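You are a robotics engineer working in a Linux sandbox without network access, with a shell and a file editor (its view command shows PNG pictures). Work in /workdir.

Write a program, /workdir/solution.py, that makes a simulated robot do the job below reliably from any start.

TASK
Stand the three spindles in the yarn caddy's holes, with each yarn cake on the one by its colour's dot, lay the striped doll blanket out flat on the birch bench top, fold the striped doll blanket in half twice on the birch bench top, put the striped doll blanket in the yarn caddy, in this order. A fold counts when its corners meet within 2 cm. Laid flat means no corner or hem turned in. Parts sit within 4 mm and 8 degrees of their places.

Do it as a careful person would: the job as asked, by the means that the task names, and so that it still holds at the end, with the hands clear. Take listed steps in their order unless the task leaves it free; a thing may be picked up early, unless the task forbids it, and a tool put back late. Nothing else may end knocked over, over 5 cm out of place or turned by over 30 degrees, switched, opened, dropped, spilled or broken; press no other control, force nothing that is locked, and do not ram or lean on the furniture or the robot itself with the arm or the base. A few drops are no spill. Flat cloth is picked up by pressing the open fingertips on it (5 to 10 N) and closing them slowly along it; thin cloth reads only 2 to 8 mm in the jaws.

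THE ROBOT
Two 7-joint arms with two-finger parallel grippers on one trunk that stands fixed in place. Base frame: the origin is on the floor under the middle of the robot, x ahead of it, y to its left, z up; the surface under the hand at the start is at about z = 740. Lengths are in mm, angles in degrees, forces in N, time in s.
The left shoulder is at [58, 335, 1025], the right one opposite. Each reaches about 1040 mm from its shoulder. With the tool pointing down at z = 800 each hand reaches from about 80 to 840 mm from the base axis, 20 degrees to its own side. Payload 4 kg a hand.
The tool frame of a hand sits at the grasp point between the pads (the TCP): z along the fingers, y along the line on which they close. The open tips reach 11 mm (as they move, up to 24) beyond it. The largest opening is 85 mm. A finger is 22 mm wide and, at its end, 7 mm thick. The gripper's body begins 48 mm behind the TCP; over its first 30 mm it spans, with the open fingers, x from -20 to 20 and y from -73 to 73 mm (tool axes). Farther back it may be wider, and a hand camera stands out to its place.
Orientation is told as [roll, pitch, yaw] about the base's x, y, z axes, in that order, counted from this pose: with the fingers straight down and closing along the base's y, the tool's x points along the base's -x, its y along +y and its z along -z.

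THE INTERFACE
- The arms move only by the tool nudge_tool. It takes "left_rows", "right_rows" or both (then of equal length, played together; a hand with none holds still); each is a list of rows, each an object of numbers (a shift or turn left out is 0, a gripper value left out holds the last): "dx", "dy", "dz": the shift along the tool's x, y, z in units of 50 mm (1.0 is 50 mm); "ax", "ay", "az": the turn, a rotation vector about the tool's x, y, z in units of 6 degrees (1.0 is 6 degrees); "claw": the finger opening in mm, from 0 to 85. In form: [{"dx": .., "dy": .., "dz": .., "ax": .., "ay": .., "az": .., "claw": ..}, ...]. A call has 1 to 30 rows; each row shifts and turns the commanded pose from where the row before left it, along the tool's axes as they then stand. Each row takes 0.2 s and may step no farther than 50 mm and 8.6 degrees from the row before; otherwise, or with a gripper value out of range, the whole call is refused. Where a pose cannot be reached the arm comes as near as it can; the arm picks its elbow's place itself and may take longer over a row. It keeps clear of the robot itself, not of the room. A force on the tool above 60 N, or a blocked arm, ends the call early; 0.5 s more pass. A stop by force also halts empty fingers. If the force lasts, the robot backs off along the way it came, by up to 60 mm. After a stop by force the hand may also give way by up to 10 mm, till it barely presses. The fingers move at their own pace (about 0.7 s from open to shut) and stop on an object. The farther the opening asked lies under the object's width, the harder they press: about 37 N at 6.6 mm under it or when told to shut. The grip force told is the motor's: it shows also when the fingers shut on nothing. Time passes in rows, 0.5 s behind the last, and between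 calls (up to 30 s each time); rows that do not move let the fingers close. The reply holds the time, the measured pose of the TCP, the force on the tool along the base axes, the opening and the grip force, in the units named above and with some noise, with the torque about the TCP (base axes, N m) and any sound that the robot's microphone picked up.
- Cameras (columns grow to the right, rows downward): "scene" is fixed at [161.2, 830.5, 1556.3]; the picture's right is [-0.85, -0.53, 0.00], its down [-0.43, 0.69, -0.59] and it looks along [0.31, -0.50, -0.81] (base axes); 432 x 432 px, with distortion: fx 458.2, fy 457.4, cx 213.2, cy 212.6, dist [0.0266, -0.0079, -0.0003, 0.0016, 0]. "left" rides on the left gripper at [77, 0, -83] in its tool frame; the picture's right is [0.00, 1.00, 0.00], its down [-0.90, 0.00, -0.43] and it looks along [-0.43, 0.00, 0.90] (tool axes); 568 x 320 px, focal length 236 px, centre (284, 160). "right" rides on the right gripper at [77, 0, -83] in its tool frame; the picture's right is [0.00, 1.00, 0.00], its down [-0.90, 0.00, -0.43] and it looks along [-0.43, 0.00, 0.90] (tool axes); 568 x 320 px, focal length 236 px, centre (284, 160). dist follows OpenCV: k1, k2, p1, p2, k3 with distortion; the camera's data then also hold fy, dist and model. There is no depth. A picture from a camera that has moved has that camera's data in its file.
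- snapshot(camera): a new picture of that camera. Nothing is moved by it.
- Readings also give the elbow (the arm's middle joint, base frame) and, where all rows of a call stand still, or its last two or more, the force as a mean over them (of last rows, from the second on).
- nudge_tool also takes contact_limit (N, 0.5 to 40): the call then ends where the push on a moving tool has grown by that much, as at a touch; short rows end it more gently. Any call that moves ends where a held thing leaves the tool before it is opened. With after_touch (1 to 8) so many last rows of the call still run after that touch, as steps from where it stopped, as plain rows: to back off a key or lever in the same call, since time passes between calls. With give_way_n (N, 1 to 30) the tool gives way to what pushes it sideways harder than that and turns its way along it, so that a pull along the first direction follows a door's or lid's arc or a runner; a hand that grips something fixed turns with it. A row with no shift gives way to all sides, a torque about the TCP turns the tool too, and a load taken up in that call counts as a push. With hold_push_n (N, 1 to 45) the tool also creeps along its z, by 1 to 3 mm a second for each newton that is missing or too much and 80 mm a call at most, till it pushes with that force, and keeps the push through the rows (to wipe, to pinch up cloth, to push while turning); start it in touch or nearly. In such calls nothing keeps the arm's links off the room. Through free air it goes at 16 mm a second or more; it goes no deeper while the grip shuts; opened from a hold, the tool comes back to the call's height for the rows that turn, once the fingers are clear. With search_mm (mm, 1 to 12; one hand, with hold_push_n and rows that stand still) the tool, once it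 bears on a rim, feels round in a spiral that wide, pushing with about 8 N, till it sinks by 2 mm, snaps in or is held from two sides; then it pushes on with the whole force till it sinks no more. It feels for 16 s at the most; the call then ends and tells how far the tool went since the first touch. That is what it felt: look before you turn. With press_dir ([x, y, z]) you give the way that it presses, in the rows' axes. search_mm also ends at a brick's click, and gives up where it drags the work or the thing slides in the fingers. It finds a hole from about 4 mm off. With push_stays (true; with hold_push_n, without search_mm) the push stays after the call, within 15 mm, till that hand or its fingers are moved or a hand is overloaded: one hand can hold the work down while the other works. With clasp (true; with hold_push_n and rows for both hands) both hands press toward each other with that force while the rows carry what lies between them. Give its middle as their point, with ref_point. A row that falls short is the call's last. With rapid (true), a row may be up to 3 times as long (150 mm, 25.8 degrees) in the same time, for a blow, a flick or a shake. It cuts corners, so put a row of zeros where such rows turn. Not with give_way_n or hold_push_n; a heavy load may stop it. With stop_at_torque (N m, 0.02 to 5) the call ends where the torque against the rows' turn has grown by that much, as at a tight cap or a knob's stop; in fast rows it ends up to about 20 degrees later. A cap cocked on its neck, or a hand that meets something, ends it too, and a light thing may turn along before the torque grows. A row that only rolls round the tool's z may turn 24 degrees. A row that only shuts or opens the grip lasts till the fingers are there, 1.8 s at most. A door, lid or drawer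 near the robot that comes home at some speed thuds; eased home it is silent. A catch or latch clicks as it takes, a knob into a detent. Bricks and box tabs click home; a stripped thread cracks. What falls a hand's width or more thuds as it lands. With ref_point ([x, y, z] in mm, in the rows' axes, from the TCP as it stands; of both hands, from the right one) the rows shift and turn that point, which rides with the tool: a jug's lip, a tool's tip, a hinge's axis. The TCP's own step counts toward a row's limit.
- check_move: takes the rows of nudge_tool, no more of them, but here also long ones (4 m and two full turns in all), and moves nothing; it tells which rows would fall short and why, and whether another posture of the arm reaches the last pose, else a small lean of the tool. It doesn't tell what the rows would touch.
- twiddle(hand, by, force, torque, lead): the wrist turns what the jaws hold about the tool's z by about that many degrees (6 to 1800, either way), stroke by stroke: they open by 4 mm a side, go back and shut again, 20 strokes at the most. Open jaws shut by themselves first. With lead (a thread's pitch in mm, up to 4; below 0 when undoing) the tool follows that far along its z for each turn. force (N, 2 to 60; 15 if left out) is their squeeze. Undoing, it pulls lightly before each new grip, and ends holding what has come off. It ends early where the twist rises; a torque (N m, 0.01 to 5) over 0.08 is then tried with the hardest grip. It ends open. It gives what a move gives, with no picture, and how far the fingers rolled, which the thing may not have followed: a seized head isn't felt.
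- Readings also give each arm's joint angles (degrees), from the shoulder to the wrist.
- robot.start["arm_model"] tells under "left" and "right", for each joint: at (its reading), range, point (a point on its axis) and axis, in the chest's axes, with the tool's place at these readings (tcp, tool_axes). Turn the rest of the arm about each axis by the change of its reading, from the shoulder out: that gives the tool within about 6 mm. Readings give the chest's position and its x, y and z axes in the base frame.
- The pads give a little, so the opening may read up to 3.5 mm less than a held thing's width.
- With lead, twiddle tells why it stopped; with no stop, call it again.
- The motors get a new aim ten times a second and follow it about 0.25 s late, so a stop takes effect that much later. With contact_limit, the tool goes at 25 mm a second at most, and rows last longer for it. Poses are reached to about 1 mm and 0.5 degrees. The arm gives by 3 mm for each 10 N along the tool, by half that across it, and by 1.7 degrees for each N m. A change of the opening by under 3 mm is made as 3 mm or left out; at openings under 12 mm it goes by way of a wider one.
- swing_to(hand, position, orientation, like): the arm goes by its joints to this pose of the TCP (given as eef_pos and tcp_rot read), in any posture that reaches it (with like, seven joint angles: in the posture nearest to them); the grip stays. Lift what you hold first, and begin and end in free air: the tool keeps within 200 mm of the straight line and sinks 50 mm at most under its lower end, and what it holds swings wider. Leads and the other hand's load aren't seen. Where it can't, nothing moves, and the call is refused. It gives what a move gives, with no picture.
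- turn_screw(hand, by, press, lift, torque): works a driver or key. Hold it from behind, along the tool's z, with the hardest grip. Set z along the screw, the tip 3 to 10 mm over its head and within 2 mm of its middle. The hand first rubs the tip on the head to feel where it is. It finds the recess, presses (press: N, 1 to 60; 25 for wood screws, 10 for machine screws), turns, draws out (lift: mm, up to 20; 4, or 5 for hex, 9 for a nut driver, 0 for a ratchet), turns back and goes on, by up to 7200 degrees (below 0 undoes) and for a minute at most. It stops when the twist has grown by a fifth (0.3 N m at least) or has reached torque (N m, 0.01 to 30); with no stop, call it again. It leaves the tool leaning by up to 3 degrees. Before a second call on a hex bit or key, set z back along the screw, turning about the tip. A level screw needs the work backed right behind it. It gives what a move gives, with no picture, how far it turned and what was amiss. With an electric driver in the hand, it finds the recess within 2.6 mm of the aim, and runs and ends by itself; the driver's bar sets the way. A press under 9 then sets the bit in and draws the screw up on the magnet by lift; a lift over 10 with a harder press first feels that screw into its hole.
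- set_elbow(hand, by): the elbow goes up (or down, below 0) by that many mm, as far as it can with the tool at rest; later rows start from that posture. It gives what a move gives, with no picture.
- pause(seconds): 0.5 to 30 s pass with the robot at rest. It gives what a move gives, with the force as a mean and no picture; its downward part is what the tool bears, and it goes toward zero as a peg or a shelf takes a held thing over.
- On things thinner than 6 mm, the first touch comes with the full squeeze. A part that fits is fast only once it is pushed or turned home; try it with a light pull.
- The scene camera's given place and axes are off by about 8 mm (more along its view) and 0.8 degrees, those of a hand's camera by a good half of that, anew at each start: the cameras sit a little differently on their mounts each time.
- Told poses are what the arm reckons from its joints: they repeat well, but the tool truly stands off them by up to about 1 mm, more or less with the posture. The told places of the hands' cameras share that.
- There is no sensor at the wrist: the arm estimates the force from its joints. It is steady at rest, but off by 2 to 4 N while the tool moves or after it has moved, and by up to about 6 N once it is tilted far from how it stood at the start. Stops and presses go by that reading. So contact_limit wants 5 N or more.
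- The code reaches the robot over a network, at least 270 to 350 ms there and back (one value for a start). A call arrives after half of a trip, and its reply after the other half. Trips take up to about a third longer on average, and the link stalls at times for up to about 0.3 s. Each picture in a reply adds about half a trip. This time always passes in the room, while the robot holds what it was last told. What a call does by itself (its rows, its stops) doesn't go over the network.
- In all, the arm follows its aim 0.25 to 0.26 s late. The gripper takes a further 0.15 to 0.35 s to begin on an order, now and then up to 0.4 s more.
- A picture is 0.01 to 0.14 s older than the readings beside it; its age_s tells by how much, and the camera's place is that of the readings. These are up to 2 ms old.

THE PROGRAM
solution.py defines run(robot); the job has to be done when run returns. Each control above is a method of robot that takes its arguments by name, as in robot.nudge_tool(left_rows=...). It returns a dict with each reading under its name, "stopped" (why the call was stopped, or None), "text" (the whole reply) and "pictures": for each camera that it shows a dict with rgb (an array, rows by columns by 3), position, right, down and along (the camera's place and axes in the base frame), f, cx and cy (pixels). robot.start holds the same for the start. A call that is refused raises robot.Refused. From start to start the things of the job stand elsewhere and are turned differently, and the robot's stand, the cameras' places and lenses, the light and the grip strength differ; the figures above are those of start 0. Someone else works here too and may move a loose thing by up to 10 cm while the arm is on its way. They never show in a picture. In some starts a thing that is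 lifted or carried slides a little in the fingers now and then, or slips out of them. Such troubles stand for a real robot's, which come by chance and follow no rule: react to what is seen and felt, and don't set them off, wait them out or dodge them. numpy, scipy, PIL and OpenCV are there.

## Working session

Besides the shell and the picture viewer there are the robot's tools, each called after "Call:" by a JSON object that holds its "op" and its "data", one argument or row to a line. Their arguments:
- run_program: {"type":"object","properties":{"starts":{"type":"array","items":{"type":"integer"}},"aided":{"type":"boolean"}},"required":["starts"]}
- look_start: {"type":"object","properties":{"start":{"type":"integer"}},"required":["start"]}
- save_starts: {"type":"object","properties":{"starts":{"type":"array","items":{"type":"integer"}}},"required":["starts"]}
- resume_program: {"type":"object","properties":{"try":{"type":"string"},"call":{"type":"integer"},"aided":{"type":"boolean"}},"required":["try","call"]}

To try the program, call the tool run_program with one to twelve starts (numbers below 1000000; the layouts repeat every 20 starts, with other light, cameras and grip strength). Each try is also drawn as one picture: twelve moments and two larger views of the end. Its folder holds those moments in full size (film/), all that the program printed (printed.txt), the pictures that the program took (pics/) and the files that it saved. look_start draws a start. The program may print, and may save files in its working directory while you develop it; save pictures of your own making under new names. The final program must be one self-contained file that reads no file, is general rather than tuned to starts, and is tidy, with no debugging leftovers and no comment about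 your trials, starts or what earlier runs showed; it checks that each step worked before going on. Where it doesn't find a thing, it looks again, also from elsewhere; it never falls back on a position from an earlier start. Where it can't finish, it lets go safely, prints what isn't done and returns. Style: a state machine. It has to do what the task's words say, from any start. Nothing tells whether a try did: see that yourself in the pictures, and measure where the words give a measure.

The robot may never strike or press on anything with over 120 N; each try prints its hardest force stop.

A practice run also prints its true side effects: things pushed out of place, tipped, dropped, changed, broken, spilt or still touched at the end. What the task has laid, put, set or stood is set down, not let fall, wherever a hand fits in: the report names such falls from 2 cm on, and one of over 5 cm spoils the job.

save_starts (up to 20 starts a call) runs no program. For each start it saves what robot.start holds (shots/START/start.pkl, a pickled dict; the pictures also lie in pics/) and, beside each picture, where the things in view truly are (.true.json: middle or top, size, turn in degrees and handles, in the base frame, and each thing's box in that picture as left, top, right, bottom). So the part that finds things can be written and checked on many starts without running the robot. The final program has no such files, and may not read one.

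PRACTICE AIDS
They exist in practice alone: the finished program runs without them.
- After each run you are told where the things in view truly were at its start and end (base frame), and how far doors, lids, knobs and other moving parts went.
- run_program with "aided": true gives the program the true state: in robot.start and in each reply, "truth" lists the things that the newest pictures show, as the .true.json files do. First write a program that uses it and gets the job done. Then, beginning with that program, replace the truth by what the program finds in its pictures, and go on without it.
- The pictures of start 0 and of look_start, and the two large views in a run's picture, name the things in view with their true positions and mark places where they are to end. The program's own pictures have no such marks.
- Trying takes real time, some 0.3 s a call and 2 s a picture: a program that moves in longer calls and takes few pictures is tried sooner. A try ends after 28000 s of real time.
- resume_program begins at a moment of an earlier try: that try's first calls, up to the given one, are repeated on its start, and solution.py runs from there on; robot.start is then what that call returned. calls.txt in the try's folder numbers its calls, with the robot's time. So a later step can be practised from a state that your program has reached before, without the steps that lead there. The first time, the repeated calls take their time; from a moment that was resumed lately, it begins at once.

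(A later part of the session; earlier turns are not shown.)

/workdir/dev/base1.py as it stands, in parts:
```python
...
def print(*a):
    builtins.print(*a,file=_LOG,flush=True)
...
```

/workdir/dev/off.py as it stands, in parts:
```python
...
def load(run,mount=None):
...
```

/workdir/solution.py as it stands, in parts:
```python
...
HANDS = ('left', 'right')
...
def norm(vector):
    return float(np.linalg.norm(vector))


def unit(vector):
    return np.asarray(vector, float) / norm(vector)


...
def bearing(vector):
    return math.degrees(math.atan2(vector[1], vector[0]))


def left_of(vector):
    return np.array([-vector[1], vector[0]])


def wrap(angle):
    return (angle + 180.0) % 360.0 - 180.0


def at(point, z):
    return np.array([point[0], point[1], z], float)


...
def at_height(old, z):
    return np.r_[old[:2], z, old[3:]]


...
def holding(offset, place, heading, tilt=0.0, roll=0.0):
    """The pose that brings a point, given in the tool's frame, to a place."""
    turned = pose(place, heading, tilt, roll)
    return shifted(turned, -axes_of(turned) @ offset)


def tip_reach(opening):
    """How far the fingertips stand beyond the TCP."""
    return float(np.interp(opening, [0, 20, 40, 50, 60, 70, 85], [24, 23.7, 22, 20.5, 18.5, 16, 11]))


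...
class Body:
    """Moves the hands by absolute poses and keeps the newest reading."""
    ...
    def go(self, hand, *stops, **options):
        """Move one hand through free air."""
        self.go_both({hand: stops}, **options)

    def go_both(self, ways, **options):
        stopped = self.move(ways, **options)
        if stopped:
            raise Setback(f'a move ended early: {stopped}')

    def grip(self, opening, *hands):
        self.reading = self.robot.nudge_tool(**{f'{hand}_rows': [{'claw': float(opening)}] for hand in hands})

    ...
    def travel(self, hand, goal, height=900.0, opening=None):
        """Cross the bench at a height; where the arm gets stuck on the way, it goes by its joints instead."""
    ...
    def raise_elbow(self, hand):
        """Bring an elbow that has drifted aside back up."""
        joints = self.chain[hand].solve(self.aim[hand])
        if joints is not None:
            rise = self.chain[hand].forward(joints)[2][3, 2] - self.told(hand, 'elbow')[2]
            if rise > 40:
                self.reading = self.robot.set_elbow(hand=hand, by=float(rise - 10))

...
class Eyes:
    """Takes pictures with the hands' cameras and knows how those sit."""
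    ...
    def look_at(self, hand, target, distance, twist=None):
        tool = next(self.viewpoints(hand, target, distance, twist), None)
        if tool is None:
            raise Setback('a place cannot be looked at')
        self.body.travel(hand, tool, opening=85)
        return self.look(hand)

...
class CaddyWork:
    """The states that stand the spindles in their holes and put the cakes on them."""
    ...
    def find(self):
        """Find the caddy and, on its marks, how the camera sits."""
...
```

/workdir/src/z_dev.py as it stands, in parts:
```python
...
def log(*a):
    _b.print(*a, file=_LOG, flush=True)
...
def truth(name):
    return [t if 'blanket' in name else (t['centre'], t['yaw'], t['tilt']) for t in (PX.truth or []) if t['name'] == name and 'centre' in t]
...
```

View /workdir/tmp/m.png

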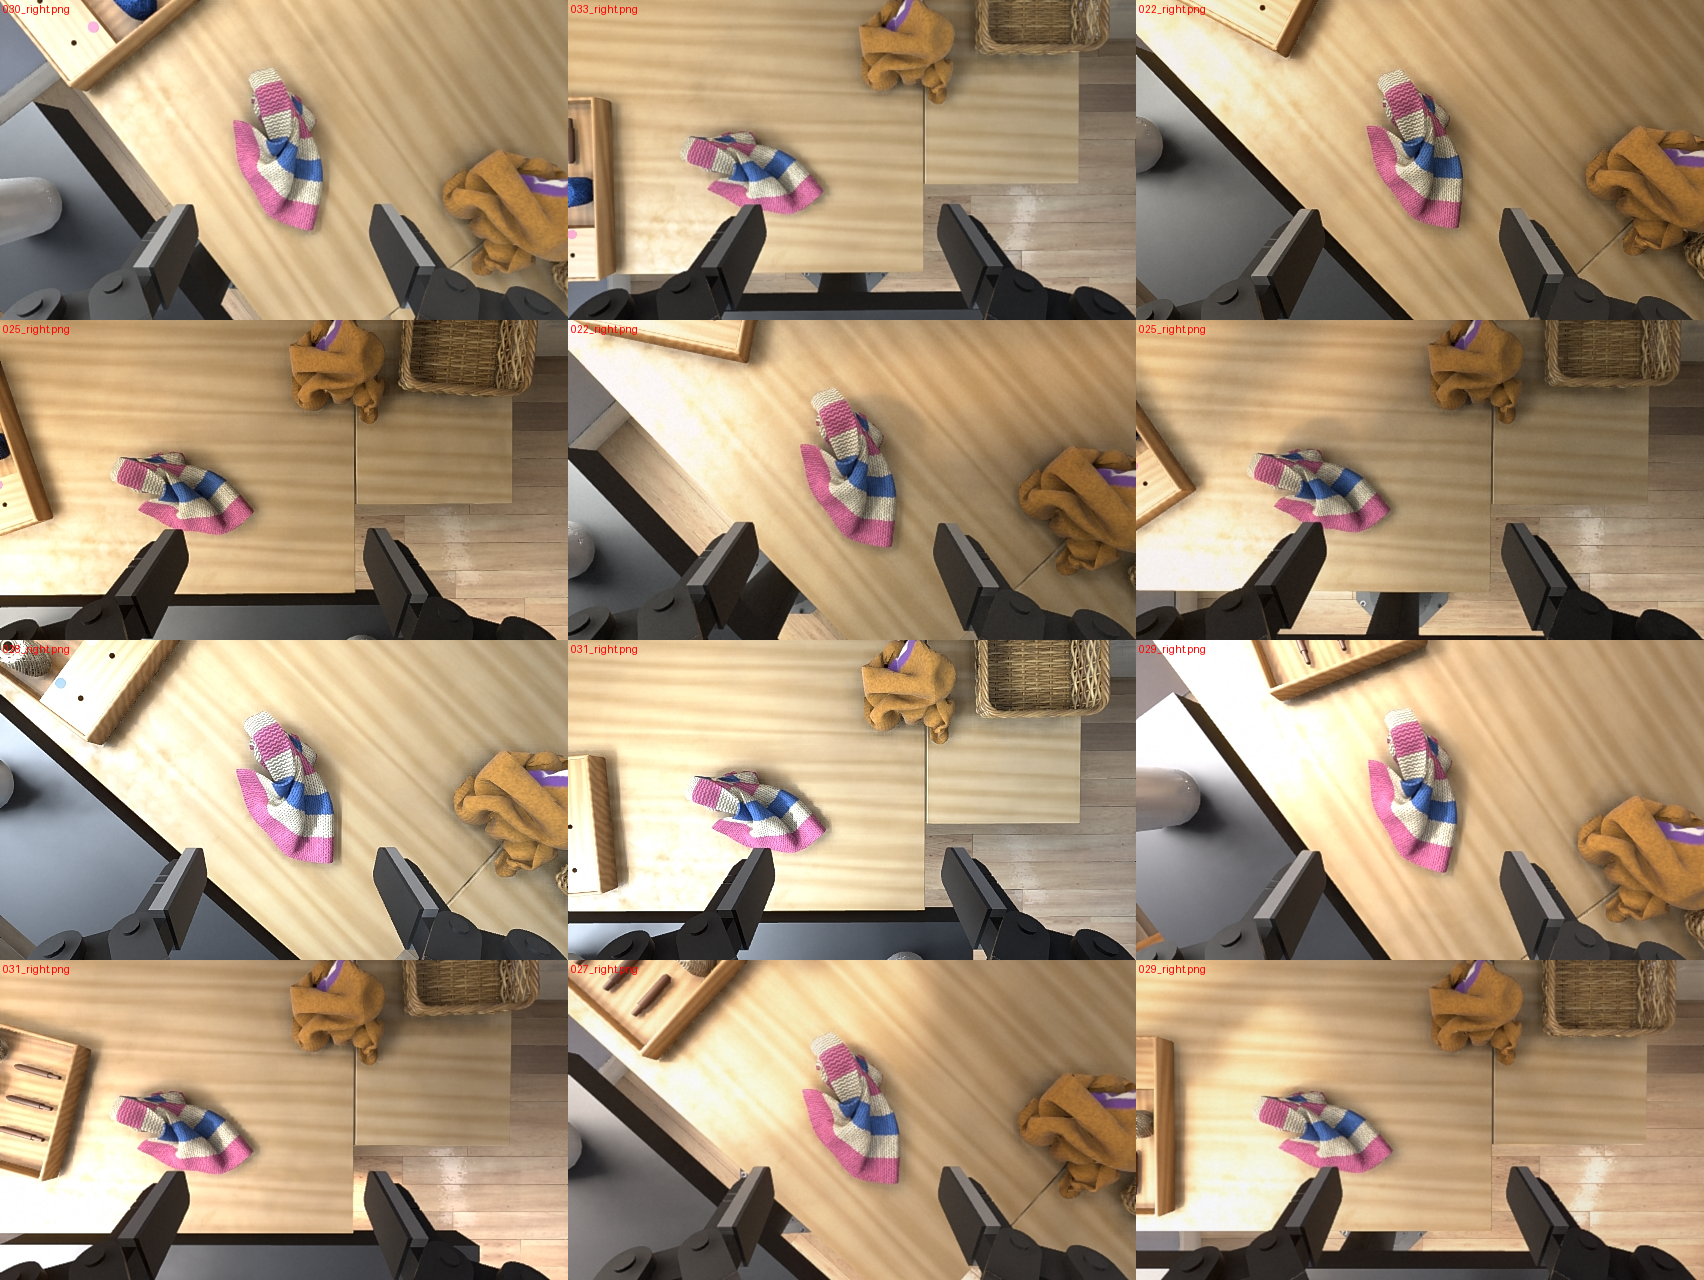

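```bash
cd /workdir && for f in e2 e3 e4 e5 e6 e7; do echo "--- $f"; cat dev/$f.py; done; for r in 005 006 007 008 009 010; do echo "=== $r"; sed -n '/^def run/,$p' runs/${r}_start17/solution.py | head -40; done | cut -c1-220 | head -150
```

```text
--- e2
def tip(o):
    return float(np.interp(o, [0, 20, 40, 50, 60, 70, 85], [24, 23.7, 22, 20.5, 18.5, 16, 11]))
def pinch(b, h, p, yaw, o=50, press=1.5):
    R = rpy(0, 0, yaw)
    b.go(h, [p[0], p[1], 810], R, claw=o)
    b.snap(h)
    b.go(h, [p[0], p[1], 740 + tip(o) + 1], step=15)
    ways = [{h: ([p[0], p[1], 740 + tip(c) + 1], None, c)} for c in np.arange(o - 6, -1, -6)]
    b.path(ways)
    b.raw(**{h + '_rows': [{'claw': 0}]})
    b.snap(h); b.cloth()
def run(robot):
    b = B(robot)
    C = b.cloth()
    A = C[3]
    hem = np.array([-0.55, 0.83]); side = np.array([0.83, 0.55])
    yaw = math.degrees(math.atan2(hem[1], hem[0])) - 90   # y axis along hem at this yaw
    b.sw('right', [330, 40, 950], rpy(0, 0, 90 + yaw))
    pinch(b, 'right', A[:2] + 16 * hem + 16 * side, 90 + yaw)
    b.go('right', [330, -20, 800], rpy(0, 0, 90)); b.snap('right', 'scene')
    C = b.cloth(); Bc = C[2]
    b.sw('left', [Bc[0], Bc[1] + 40, 950], rpy(0, 0, -90))
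    b.snap('left')
    C = b.cloth(); Bc = C[2]
    hem = C[3][:2] - Bc[:2]; hem /= np.linalg.norm(hem); side = np.array([-hem[1], hem[0]])
    yaw = math.degrees(math.atan2(-hem[1], -hem[0])) - 180
    pinch(b, 'left', Bc[:2] + 16 * hem + 16 * side, yaw)
    b.go2([400, 200, 900], [400, 0, 900], rpy(0, 0, -90), rpy(0, 0, 90), step=25); b.snap('scene'); b.cloth()
    b.go2([560, 200, 1090], [560, 0, 1090], step=25); b.snap('scene', 'left'); b.cloth()
    for d in (105, 110, 115, 120):
        b.go2([560, 100 + d, 1090], [560, 100 - d, 1090], step=25); b.cloth()
        if b.st['right_force'][1] - b.st['left_force'][1] > 4: break
    b.snap('scene', 'left', 'right')
    for x, z in ((600, 1050), (560, 980), (480, 900), (400, 830), (350, 790), (320, 772)):
        b.go2([x, 100 + d, z], [x, 100 - d, z], step=20); b.cloth()
    b.snap('scene', 'left', 'right')
    b.raw(left_rows=[{'claw': 50}], right_rows=[{'claw': 50}]); b.cloth()
    b.go2([320, 100 + d, 850], [320, 100 - d, 850], step=20); b.cloth()
    b.snap('scene', 'left', 'right')
    b.go2([470, 400, 1000], [470, 50, 1000], rpy(0, 0, -90), rpy(0, 0, 90)); b.cloth()
    b.snap('scene', 'right')
--- e3
def run(robot):
    b = B(robot)
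    for y in (0, 30, 60, 90, 120):
        b.go('right', [330, 40, 950], rpy(0, 0, y))
    print(b.st['text'][-400:])
    print(robot.check_move(right_rows=[dict(dz=2)])['text'])
    for y in (90, 0):
        b.go('right', [330, 40, 950], rpy(0, 0, y))
    for i in range(4):
        b.raw(right_rows=[dict(az=-4)])
    b.sync('right')
    b.st = robot.set_elbow(hand='right', by=300); b.show('elbow', ['right']); print(b.st['text'][-300:])
    b.swing('right', [330, 40, 950], rpy(0, 0, 90), like=[52, 25, 0, 90, 0, 65, 50])
    print(b.st['text'][-300:])
    b.go('right', [330, 40, 820])
    b.go('right', [600, 0, 1100])
    b.go('right', [700, 0, 800])
    b.go('right', [300, 0, 800])
    b.go('right', [330, 40, 950])
    b.swing('right', [400, -100, 1000], rpy(0, 0, 180), like=[52, 25, 0, 90, 0, 65, -50])
    b.swing('left', [500, 550, 950], rpy(0, -75, 0) @ np.diag([-1, -1, 1.]), like=[-20, 30, 0, 140, 0, -70, 90])
    b.snap('scene', 'left')
    b.go('left', [500, 550, 880])
    b.go('left', [560, 500, 880])
    b.snap('scene', 'left')
--- e4
def run(robot):
    b = B(robot)
    C = getc(b)
    Rr, L = C[0][:2], C[1][:2]
    u = unit(L - Rr); n = np.array([u[1], -u[0]])
    T = {'left': (L - 14 * u - 14 * n, cam_to(u)), 'right': (Rr + 14 * u - 14 * n, cam_to(-u))}
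    pinch2(b, T)
    d = np.linalg.norm(T['left'][0] - T['right'][0]) / 2 - 2
    def at(x, z, **kw):
        b.go2([x, 100 + d, z], [x, 100 - d, z], rpy(0, 0, -90), rpy(0, 0, 90), step=25, **kw); b.cloth()
    b.path([{h: (P(p, 830), R) for h, (p, R) in T.items()}]); b.snap('left', 'right')
    at(430, 1000); at(330, 1110); b.snap('scene', 'left', 'right')
    for x, z in ((330, 1070), (400, 980), (500, 880), (600, 800), (660, 785)):
        at(x, z)
    b.snap('scene', 'left', 'right')
    b.raw(left_rows=[{'claw': 60}], right_rows=[{'claw': 60}]); b.cloth()
    at(660, 850)
    b.snap('scene', 'left', 'right')
    b.go2([470, 400, 1000], [470, 50, 1000], rpy(0, 0, -90), rpy(0, 0, 90)); b.cloth()
    b.snap('scene', 'right')
--- e5
def run(robot):
    b = B(robot)
    C = getc(b)
    Rr, L = C[0][:2], C[1][:2]
    u = unit(L - Rr); n = np.array([u[1], -u[0]])
    T = {'left': (L - 14 * u - 14 * n, cam_to(u)), 'right': (Rr + 14 * u - 14 * n, cam_to(u))}
    b.sw('right', P(T['right'][0], 950), T['right'][1])
    pinch2(b, T, snap=False)
    def at(s, z, **kw):
        b.path([{h: (P(p - s * n, z), R) for h, (p, R) in T.items()}], step=20); b.cloth()
    for s, z in ((15, 820), (70, 880), (150, 910), (220, 890), (270, 840), (290, 810)):
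        at(s, z)
    b.snap('scene', 'left', 'right')
    at(296, 790); b.snap('left')
    b.raw(left_rows=[{'claw': 60}], right_rows=[{'claw': 60}]); b.cloth()
    at(296, 850)
    b.snap('scene', 'left', 'right')
    b.go2([470, 400, 1000], [450, 150, 1000]); b.cloth()
    b.snap('scene', 'right')
--- e6
def run(robot):
    b = B(robot)
    C = getc(b)
    Rr, L = C[0][:2], C[1][:2]
    u = unit(L - Rr); n = np.array([u[1], -u[0]])
    T = {'left': (L - 14 * u, cam_to(u)), 'right': (Rr + 14 * u, cam_to(u))}
    b.sw('right', [560, -24, 950], T['right'][1])
    pinch3(b, T, n)
    def at(*sz, **kw):
        b.path([{h: (P(p - s * n, z), R) for h, (p, R) in T.items()} for s, z in sz], step=25); b.cloth()
    at((40, 820), (90, 880), (165, 905), (230, 885), (280, 835), (296, 800), (300, 780))
    b.raw(left_rows=[{'claw': 60}], right_rows=[{'claw': 60}]); b.cloth()
    at((300, 850))
    b.go2([450, 300, 1000], [350, -200, 1000]); C = b.cloth()
    b.snap('scene', 'left')
    print('MARK')
    n = np.array([0, 1.]); e = np.array([(C[1][0] + C[2][0]) / 2 + 82, 237])
    T = {'left': (e, cam_to([1, 0]))}
    b.sw('left', P(e, 950), T['left'][1])
    pinch3(b, T, n, snap=True)
    at((40, 810), (80, 850), (135, 870)); b.snap('scene', 'left')
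    at((190, 855), (225, 820), (238, 790)); b.snap('scene', 'left')
    b.raw(left_rows=[{'claw': 60}]); b.cloth()
    at((238, 900)); b.snap('scene', 'left')
--- e7
def run(robot):
    b = B(robot)
    getc(b)
    b.go('right', [400, -500, 1050])
    carry2(b, [352, -12], [-1, 0], 170, [0, 1], S1, inner=42)
=== 005
def run(robot):
    b = B(robot)
    C = b.cloth()
    A = C[3]
    hem = np.array([-0.55, 0.83]); side = np.array([0.83, 0.55])
    yaw = math.degrees(math.atan2(hem[1], hem[0])) - 90   # y axis along hem at this yaw
    b.go('right', [330, 40, 900], rpy(0, 0, 90 + yaw), claw=50)
    pinch(b, 'right', A[:2] + 16 * hem + 16 * side, 90 + yaw)
    b.go('right', [330, -20, 800], rpy(0, 0, 90)); b.snap('right', 'scene')
    C = b.cloth(); Bc = C[2]
    b.go('left', [Bc[0], Bc[1] + 20, 900], rpy(0, 0, -90), claw=50)
    b.snap('left')
    C = b.cloth(); Bc = C[2]
    hem = C[3][:2] - Bc[:2]; hem /= np.linalg.norm(hem); side = np.array([-hem[1], hem[0]])
    yaw = math.degrees(math.atan2(-hem[1], -hem[0])) - 180
    pinch(b, 'left', Bc[:2] + 16 * hem + 16 * side, yaw)
    b.go2([400, 200, 900], [400, 0, 900], rpy(0, 0, -90), rpy(0, 0, 90), step=25); b.snap('scene'); b.cloth()
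    b.go2([600, 200, 1100], [600, 0, 1100], step=25); b.snap('scene', 'left'); b.cloth()
    for d in (105, 110, 115, 120):
        b.go2([600, 100 + d, 1100], [600, 100 - d, 1100], step=25); b.cloth()
        if b.st['right_force'][1] - b.st['left_force'][1] > 4: break
    b.snap('scene', 'left', 'right')
    for x, z in ((620, 1050), (560, 980), (480, 900), (400, 830), (350, 790), (320, 772)):
        b.go2([x, 100 + d, z], [x, 100 - d, z], step=20); b.cloth()
    b.snap('scene', 'left', 'right')
    b.raw(left_rows=[{'claw': 50}], right_rows=[{'claw': 50}]); b.cloth()
    b.go2([320, 100 + d, 850], [320, 100 - d, 850], step=20); b.cloth()
    b.snap('scene', 'left', 'right')
    b.go2([400, 400, 1000], [470, 100, 1000], rpy(0, 0, -90), rpy(0, 10, 0)); b.cloth()
    b.snap('scene', 'right')
=== 006
def run(robot):
    b = B(robot)
    for y in (0, 30, 60, 90, 120):
        b.go('right', [330, 40, 950], rpy(0, 0, y))
    print(b.st['text'][-400:])
    print(robot.check_move(right_rows=[dict(dz=2)])['text'])
    for y in (90, 0):
        b.go('right', [330, 40, 950], rpy(0, 0, y))
    for i in range(4):
        b.raw(right_rows=[dict(az=-4)])
    b.sync('right')
    b.st = robot.set_elbow(hand='right', by=300); b.show('elbow', ['right']); print(b.st['text'][-300:])
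    b.swing('right', [330, 40, 950], rpy(0, 0, 90), like=[52, 25, 0, 90, 0, 65, 50])
    print(b.st['text'][-300:])
    b.go('right', [330, 40, 820])
    b.go('right', [600, 0, 1100])
    b.go('right', [700, 0, 800])
    b.go('right', [300, 0, 800])
    b.go('right', [330, 40, 950])
    b.swing('right', [400, -100, 1000], rpy(0, 0, 180), like=[52, 25, 0, 90, 0, 65, -50])
    b.swing('left', [500, 550, 950], rpy(0, -75, 0) @ np.diag([-1, -1, 1.]), like=[-20, 30, 0, 140, 0, -70, 90])
    b.snap('scene', 'left')
    b.go('left', [500, 550, 880])
    b.go('left', [560, 500, 880])
    b.snap('scene', 'left')
=== 007
def run(robot):
    b = B(robot)
    C = b.cloth()
    A = C[3]
    hem = np.array([-0.55, 0.83]); side = np.array([0.83, 0.55])
    yaw = math.degrees(math.atan2(hem[1], hem[0])) - 90   # y axis along hem at this yaw
    b.sw('right', [330, 40, 950], rpy(0, 0, 90 + yaw))
    pinch(b, 'right', A[:2] + 16 * hem + 16 * side, 90 + yaw)
    b.go('right', [330, -20, 800], rpy(0, 0, 90)); b.snap('right', 'scene')
    C = b.cloth(); Bc = C[2]
    b.sw('left', [Bc[0], Bc[1] + 40, 950], rpy(0, 0, -90))
    b.snap('left')
    C = b.cloth(); Bc = C[2]
    hem = C[3][:2] - Bc[:2]; hem /= np.linalg.norm(hem); side = np.array([-hem[1], hem[0]])
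    yaw = math.degrees(math.atan2(-hem[1], -hem[0])) - 180
    pinch(b, 'left', Bc[:2] + 16 * hem + 16 * side, yaw)
    b.go2([400, 200, 900], [400, 0, 900], rpy(0, 0, -90), rpy(0, 0, 90), step=25); b.snap('scene'); b.cloth()
    b.go2([560, 200, 1090], [560, 0, 1090], step=25); b.snap('scene', 'left'); b.cloth()
    for d in (105, 110, 115, 120):
        b.go2([560, 100 + d, 1090], [560, 100 - d, 1090], step=25); b.cloth()
        if b.st['right_force'][1] - b.st['left_force'][1] > 4: break
    b.snap('scene', 'left', 'right')
    for x, z in ((600, 1050), (560, 980), (480, 900), (400, 830), (350, 790), (320, 772)):
        b.go2([x, 100 + d, z], [x, 100 - d, z], step=20); b.cloth()
    b.snap('scene', 'left', 'right')
    b.raw(left_rows=[{'claw': 50}], right_rows=[{'claw': 50}]); b.cloth()
    b.go2([320, 100 + d, 850], [320, 100 - d, 850], step=20); b.cloth()
    b.snap('scene', 'left', 'right')
    b.go2([470, 400, 1000], [470, 50, 1000], rpy(0, 0, -90), rpy(0, 0, 90)); b.cloth()
    b.snap('scene', 'right')
=== 008
def run(robot):
    b = B(robot)
    C = getc(b)
    Rr, L = C[0][:2], C[1][:2]
    u = unit(L - Rr); n = np.array([u[1], -u[0]])
    T = {'left': (L - 14 * u - 14 * n, cam_to(u)), 'right': (Rr + 14 * u - 14 * n, cam_to(-u))}
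    pinch2(b, T)
    d = np.linalg.norm(T['left'][0] - T['right'][0]) / 2 - 2
    def at(x, z, **kw):
        b.go2([x, 100 + d, z], [x, 100 - d, z], rpy(0, 0, -90), rpy(0, 0, 90), step=25, **kw); b.cloth()
    b.path([{h: (P(p, 830), R) for h, (p, R) in T.items()}]); b.snap('left', 'right')
    at(430, 1000); at(330, 1110); b.snap('scene', 'left', 'right')
    for x, z in ((330, 1070), (400, 980), (500, 880), (600, 800), (660, 785)):
        at(x, z)
    b.snap('scene', 'left', 'right')
    b.raw(left_rows=[{'claw': 60}], right_rows=[{'claw': 60}]); b.cloth()
    at(660, 850)
    b.snap('scene', 'left', 'right')
    b.go2([470, 400, 1000], [470, 50, 1000], rpy(0, 0, -90), rpy(0, 0, 90)); b.cloth()
    b.snap('scene', 'right')
=== 009
def run(robot):
    b = B(robot)
    C = getc(b)
    Rr, L = C[0][:2], C[1][:2]
    u = unit(L - Rr); n = np.array([u[1], -u[0]])
    T = {'left': (L - 14 * u - 14 * n, cam_to(u)), 'right': (Rr + 14 * u - 14 * n, cam_to(u))}
    b.sw('right', P(T['right'][0], 950), T['right'][1])
    pinch2(b, T, snap=False)
    def at(s, z, **kw):
        b.path([{h: (P(p - s * n, z), R) for h, (p, R) in T.items()}], step=20); b.cloth()
    for s, z in ((15, 820), (70, 880), (150, 910), (220, 890), (270, 840), (290, 810)):
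        at(s, z)
    b.snap('scene', 'left', 'right')
    at(296, 790); b.snap('left')
    b.raw(left_rows=[{'claw': 60}], right_rows=[{'claw': 60}]); b.cloth()
    at(296, 850)
    b.snap('scene', 'left', 'right')
    b.go2([470, 400, 1000], [450, 150, 1000]); b.cloth()
    b.snap('scene', 'right')
=== 010
def run(robot):
    b = B(robot)
    C = getc(b)
    Rr, L = C[0][:2], C[1][:2]
    u = unit(L - Rr); n = np.array([u[1], -u[0]])
    T = {'left': (L - 14 * u, cam_to(u)), 'right': (Rr + 14 * u, cam_to(u))}
    b.sw('right', P(T['right'][0], 950), T['right'][1])
    pinch3(b, T, n)
    def at(*sz, **kw):
        b.path([{h: (P(p - s * n, z), R) for h, (p, R) in T.items()} for s, z in sz], step=25); b.cloth()
    at((40, 820), (90, 880), (165, 905), (230, 885), (280, 835), (296, 800), (300, 780))
    b.raw(left_rows=[{'claw': 60}], right_rows=[{'claw': 60}]); b.cloth()
    at((300, 850))
    b.go2([450, 300, 1000], [350, -200, 1000]); C = b.cloth()
    b.snap('scene', 'left')
    print('MARK')
    n = np.array([0, 1.]); e = np.array([(C[1][0] + C[2][0]) / 2 + 82, 237])
    T = {'left': (e, cam_to([1, 0]))}
    b.sw('left', P(e, 950), T['left'][1])
    pinch3(b, T, n, snap=True)
```

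```bash
cd /workdir && python3 - <<'E'
import json,numpy as np
T=[]
for s in range(20):
    th=json.load(open(f'shots/{s}/pics/000_scene.true.json'))['things']
    c=[t for t in th if t['name']=='yarn caddy' and 'centre' in t][0]; b=[t for t in th if 'blanket' in t['name']][0]
    a=np.radians(c['yaw']); R=np.array([[np.cos(a),-np.sin(a)],[np.sin(a),np.cos(a)]])
    cs=np.array([[x,y] for x in (-128,128) for y in (-165,165)])@R.T+c['centre'][:2]
    print(s,c['centre'][:2],c['yaw'],'blanket',b['centre'][:2],'caddy miny',cs[cs[:,1].argmin()].round(),'lane',b['centre'][1]-222+137,round(cs[:,1].min()-137))
    T.append(c['centre'][:2])
print(T)
E
```

```text
0 [402.0, 552.0] 91.0 blanket [447.0, 171.0] caddy miny [239. 421.] lane 86.0 284
1 [523.0, 506.0] 64.0 blanket [397.0, 121.0] caddy miny [615. 319.] lane 36.0 182
2 [507.0, 618.0] 156.0 blanket [447.0, 171.0] caddy miny [557. 415.] lane 86.0 278
3 [451.0, 430.0] 108.0 blanket [397.0, 20.0] caddy miny [334. 257.] lane -65.0 120
4 [543.0, 541.0] 125.0 blanket [497.0, 121.0] caddy miny [481. 342.] lane 36.0 205
5 [446.0, 404.0] 67.0 blanket [397.0, 21.0] caddy miny [548. 222.] lane -64.0 85
6 [443.0, 621.0] 163.0 blanket [447.0, 171.0] caddy miny [517. 426.] lane 86.0 289
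7 [497.0, 607.0] -158.0 blanket [447.0, 171.0] caddy miny [440. 406.] lane 86.0 269
8 [487.0, 428.0] 93.0 blanket [397.0, 20.0] caddy miny [329. 292.] lane -65.0 155
9 [346.0, 404.0] -175.0 blanket [397.0, -30.0] caddy miny [233. 228.] lane -115.0 91
10 [477.0, 448.0] -132.0 blanket [447.0, 20.0] caddy miny [514. 242.] lane -65.0 105
11 [390.0, 425.0] -90.0 blanket [397.0, 20.0] caddy miny [225. 297.] lane -65.0 160
12 [385.0, 526.0] 31.0 blanket [397.0, 170.0] caddy miny [360. 319.] lane 85.0 182
13 [484.0, 517.0] -19.0 blanket [447.0, 170.0] caddy miny [551. 319.] lane 85.0 182
14 [458.0, 474.0] -15.0 blanket [397.0, 120.0] caddy miny [539. 281.] lane 35.0 144
15 [498.0, 452.0] 166.0 blanket [397.0, 21.0] caddy miny [582. 261.] lane -64.0 124
16 [479.0, 493.0] 57.0 blanket [397.0, 121.0] caddy miny [548. 296.] lane 36.0 159
17 [472.0, 537.0] -21.0 blanket [397.0, 171.0] caddy miny [532. 337.] lane 86.0 200
18 [440.0, 425.0] -90.0 blanket [447.0, 20.0] caddy miny [275. 297.] lane -65.0 160
19 [440.0, 475.0] -90.0 blanket [447.0, 70.0] caddy miny [275. 347.] lane -15.0 210
[[402.0, 552.0], [523.0, 506.0], [507.0, 618.0], [451.0, 430.0], [543.0, 541.0], [446.0, 404.0], [443.0, 621.0], [497.0, 607.0], [487.0, 428.0], [346.0, 404.0], [477.0, 448.0], [390.0, 425.0], [385.0, 526.0], [484.0, 517.0], [458.0, 474.0], [498.0, 452.0], [479.0, 493.0], [472.0, 537.0], [440.0, 425.0], [440.0, 475.0]]
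```

```bash
cd /workdir && cat > dev/lay.py <<'E'
_LAY = np.array([[402.0, 552.0], [523.0, 506.0], [507.0, 618.0], [451.0, 430.0], [543.0, 541.0], [446.0, 404.0], [443.0, 621.0], [497.0, 607.0], [487.0, 428.0], [346.0, 404.0], [477.0, 448.0], [390.0, 425.0], [385.0, 526.0], [484.0, 517.0], [458.0, 474.0], [498.0, 452.0], [479.0, 493.0], [472.0, 537.0], [440.0, 425.0], [440.0, 475.0]])
def layout():
    c = [t for t in PX.start['truth'] if t['name'] == 'yarn caddy' and 'centre' in t][0]['centre']
    return int(np.linalg.norm(_LAY - c[:2], axis=1).argmin())
def corners(tag=''):
    t = truth('striped doll blanket')
    if not t:
        log('CLOTH', tag, 'unseen'); return None
    t = t[0]; C = np.array(t['own_corners'])
    D = np.linalg.norm(C[:, None] - C[None], axis=2); D2 = np.linalg.norm(C[:, None, :2] - C[None, :, :2], axis=2)
    log('CLOTH', tag, C.astype(int).tolist(), 'open', t['lies_open'], 'top', t['top_z'], 'spread %.1f/%.1f' % (D.max(), D2.max()))
    return C
E
cat > dev/r2.py <<'E'
class Nip:
    def __init__(self, hand, edge, outward, side):
        self.hand, self.edge, self.outward, self.side = hand, np.array(edge[:2], float), unit(outward), side
        self.heading = bearing(outward) + 90 * side
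    def pose(self, inward, height, opening=5.0, lean=0.0):
        rise = (opening + 6.5) * math.sin(math.radians(max(lean, 0)))
        tip = np.array([0, -self.side * opening / 2, tip_reach(opening)])
        return holding(tip, at(self.edge - inward * self.outward, height + rise), self.heading, 0, self.side * lean)
FLAT = [(o, 0) for o in range(40, 11, -4)] + [(5, 0)]
ROLLED = [(56, 10), (52, 11), (48, 12), (44, 13), (40, 14), (36, 15), (32, 17), (28, 19), (24, 21), (20, 23), (16, 25), (8, 25)]
def pinch(body, nips, bite, sched, z=741):
    o, lean = sched[0]
    for n in nips:
        body.travel(n.hand, n.pose(bite, 830, o, lean), opening=o); body.raise_elbow(n.hand)
    body.go_both({n.hand: [n.pose(bite, 770, o, lean)] for n in nips})
    body.go_both({n.hand: [n.pose(bite, z, o, lean)] for n in nips}, pace=15)
    body.go_both({n.hand: [np.r_[n.pose(bite, z, o, lean), o if o > 10 else 0] for o, lean in sched[1:]] for n in nips})
    body.grip(0, *[n.hand for n in nips])
    corners('pinched')
PARK = pose([330, -330, 1080], 40)
def view(body, eyes, c, tag, d=360):
    if norm(body.aim['right'][:2] - PARK[:2]) > 5: body.travel('right', PARK, opening=85)
    tgt = at(np.array(c[:2]) + [0, 35], 743)
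    eyes.look_at('left', tgt, d, -90 - bearing(tgt[:2] - body.chain['left'].base))
    return corners(tag)
def lay(body, nips, yb, xh, half, shake):
    body.go_both({n.hand: [at_height(body.aim[n.hand], 830)] for n in nips}, pace=25)
    def both(*xz): return {n.hand: [pose([xh + x, yb + (half if n.hand == 'left' else -half), z], 90 * np.sign(wrap(n.heading))) for x, z in xz] for n in nips}
    body.go_both(both((-280, 1000), (-340, 1110)), pace=25); corners('hang'); PX.snapshot(camera='scene')
    if shake:
        body.go_both(both((-310, 1130), (-340, 1100), (-310, 1130), (-340, 1110), (-340, 1110), (-340, 1110)), pace=50); corners('shaken')
    body.go_both(both((-335, 1070), (-280, 980), (-187, 880), (-87, 800), (-27, 785)), pace=25)
    body.grip(60, *HANDS)
    body.go_both(both((-27, 860)))
def run(robot):
    body = Body(robot); eyes = Eyes(body); work = CaddyWork(body, eyes)
    L = layout(); k = [0, 3, 4, 9, 12, 14, 15, 17].index(L)
    C = corners('start'); y0 = truth('striped doll blanket')[0]['centre'][1]
    shift, hold = (0, 4, 7, 10)[k % 4], (25, 0, 10, -15, 0, 25, -15, 10)[k]
    log('VARIANT', L, 'shift', shift, 'hold', hold, 'shake', k >= 4)
    body.travel('right', PARK, 1000)
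    work.find()
    yb, xh = max(y0 - 60, 40), 665
    C = view(body, eyes, (C[2] + C[3]) / 2, 'crumple', 300)
    hb, ha = unit([0.6, 0.8]), unit([0.55, -0.83])
    lay_nips = [Nip('left', C[2][:2] - 15 * hb, left_of(hb), -1), Nip('right', C[3][:2] - 15 * ha, -left_of(ha), 1)]
    pinch(body, lay_nips, 34, FLAT)
    lay(body, lay_nips, yb, xh, 120, k >= 4)
    C = view(body, eyes, (495, yb), 'laid')
    if truth('striped doll blanket')[0]['lies_open'] < 0.97:
        for pair, n in (((2, 3), 1), ((1, 0), -1)):
            if abs(norm(C[pair[0]] - C[pair[1]]) - 273) < 8: break
        l, r = sorted(C[list(pair)][:, :2].tolist(), key=lambda p: -p[1]); l, r = np.array(l), np.array(r); u = unit(l - r)
        nips = [Nip('left', l - 14 * u, -n * left_of(u), n), Nip('right', r + 14 * u, -n * left_of(u), n)]
        pinch(body, nips, 34, FLAT); lay(body, nips, yb, xh, 121, True)
        C = view(body, eyes, (495, yb), 'laid again')
    far = C[np.argsort(-C[:, 0])[:2], :2]; near = C[np.argsort(C[:, 0])[:2], :2]
    far, near = far[np.argsort(-far[:, 1])], near[np.argsort(-near[:, 1])]
    u = unit(far[0] - far[1]); n = -left_of(u)
    nips = [Nip('left', far[0] - 14 * u, n, 1), Nip('right', far[1] + 14 * u, n, 1)]
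    pinch(body, nips, 34, FLAT)
    ends = [near[0] - 14 * u - shift * u, near[1] + 14 * u - shift * u]
    def both(*sz): return {m.hand: [pose(at(m.edge + s / 337 * (e - m.edge), z), m.heading) for s, z in sz] for m, e in zip(nips, ends)}
    body.go_both(both((40, 820), (90, 880), (165, 905), (230, 885), (278, 835), (293, 805), (296, 788)), pace=25)
    body.grip(60, *HANDS); body.go_both(both((296, 860)))
    C = view(body, eyes, near.mean(0) + 85 * n, 'folded once', 300)
    nip = Nip('left', near[0] + 84 * n - shift / 2 * u, u, -1); end = near[1] + 84 * n
    pinch(body, [nip], 34, FLAT)
    def one(*sz): return [pose(at(nip.edge + s / 275 * (end - nip.edge), z), nip.heading) for s, z in sz]
    body.go('left', *one((40, 810), (80, 850), (135, 870), (190, 855), (225, 820), (238, 790)), pace=25)
    body.grip(60, 'left'); body.go('left', *one((238, 870)))
    C = view(body, eyes, near[1] + 85 * n + 70 * u, 'folded twice', 240)
    nip = Nip('left', C[:, :2].mean(0), -n - u, 1)
    pinch(body, [nip], 46, ROLLED, 739)
    def held(lean, *sz): return [nip.pose(s, z, 12, lean) for s, z in sz]
    body.go('left', *held(25, (51, 785), (86, 845)), *held(hold, (200, 960)), pace=25); corners('carried'); PX.snapshot(camera='scene')
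    body.go('left', *held(hold, (200, 930), (170, 905), (61, 785), (36, 746)), pace=25); corners('down')
    body.grip(50, 'left'); corners('open')
    body.go('left', *held(hold, (-4, 761), (-4, 860)), pace=25)
    C = view(body, eyes, near[1] + 85 * n + 70 * u, 'set down', 240)
E
cat > dev/mk.sh <<'E'
cat src/[a-w]_*.py dev/lay.py dev/$1 src/z_dev.py > solution.py; python3 -m py_compile solution.py
E
sh dev/mk.sh r2.py
```

```text
(no output)
```

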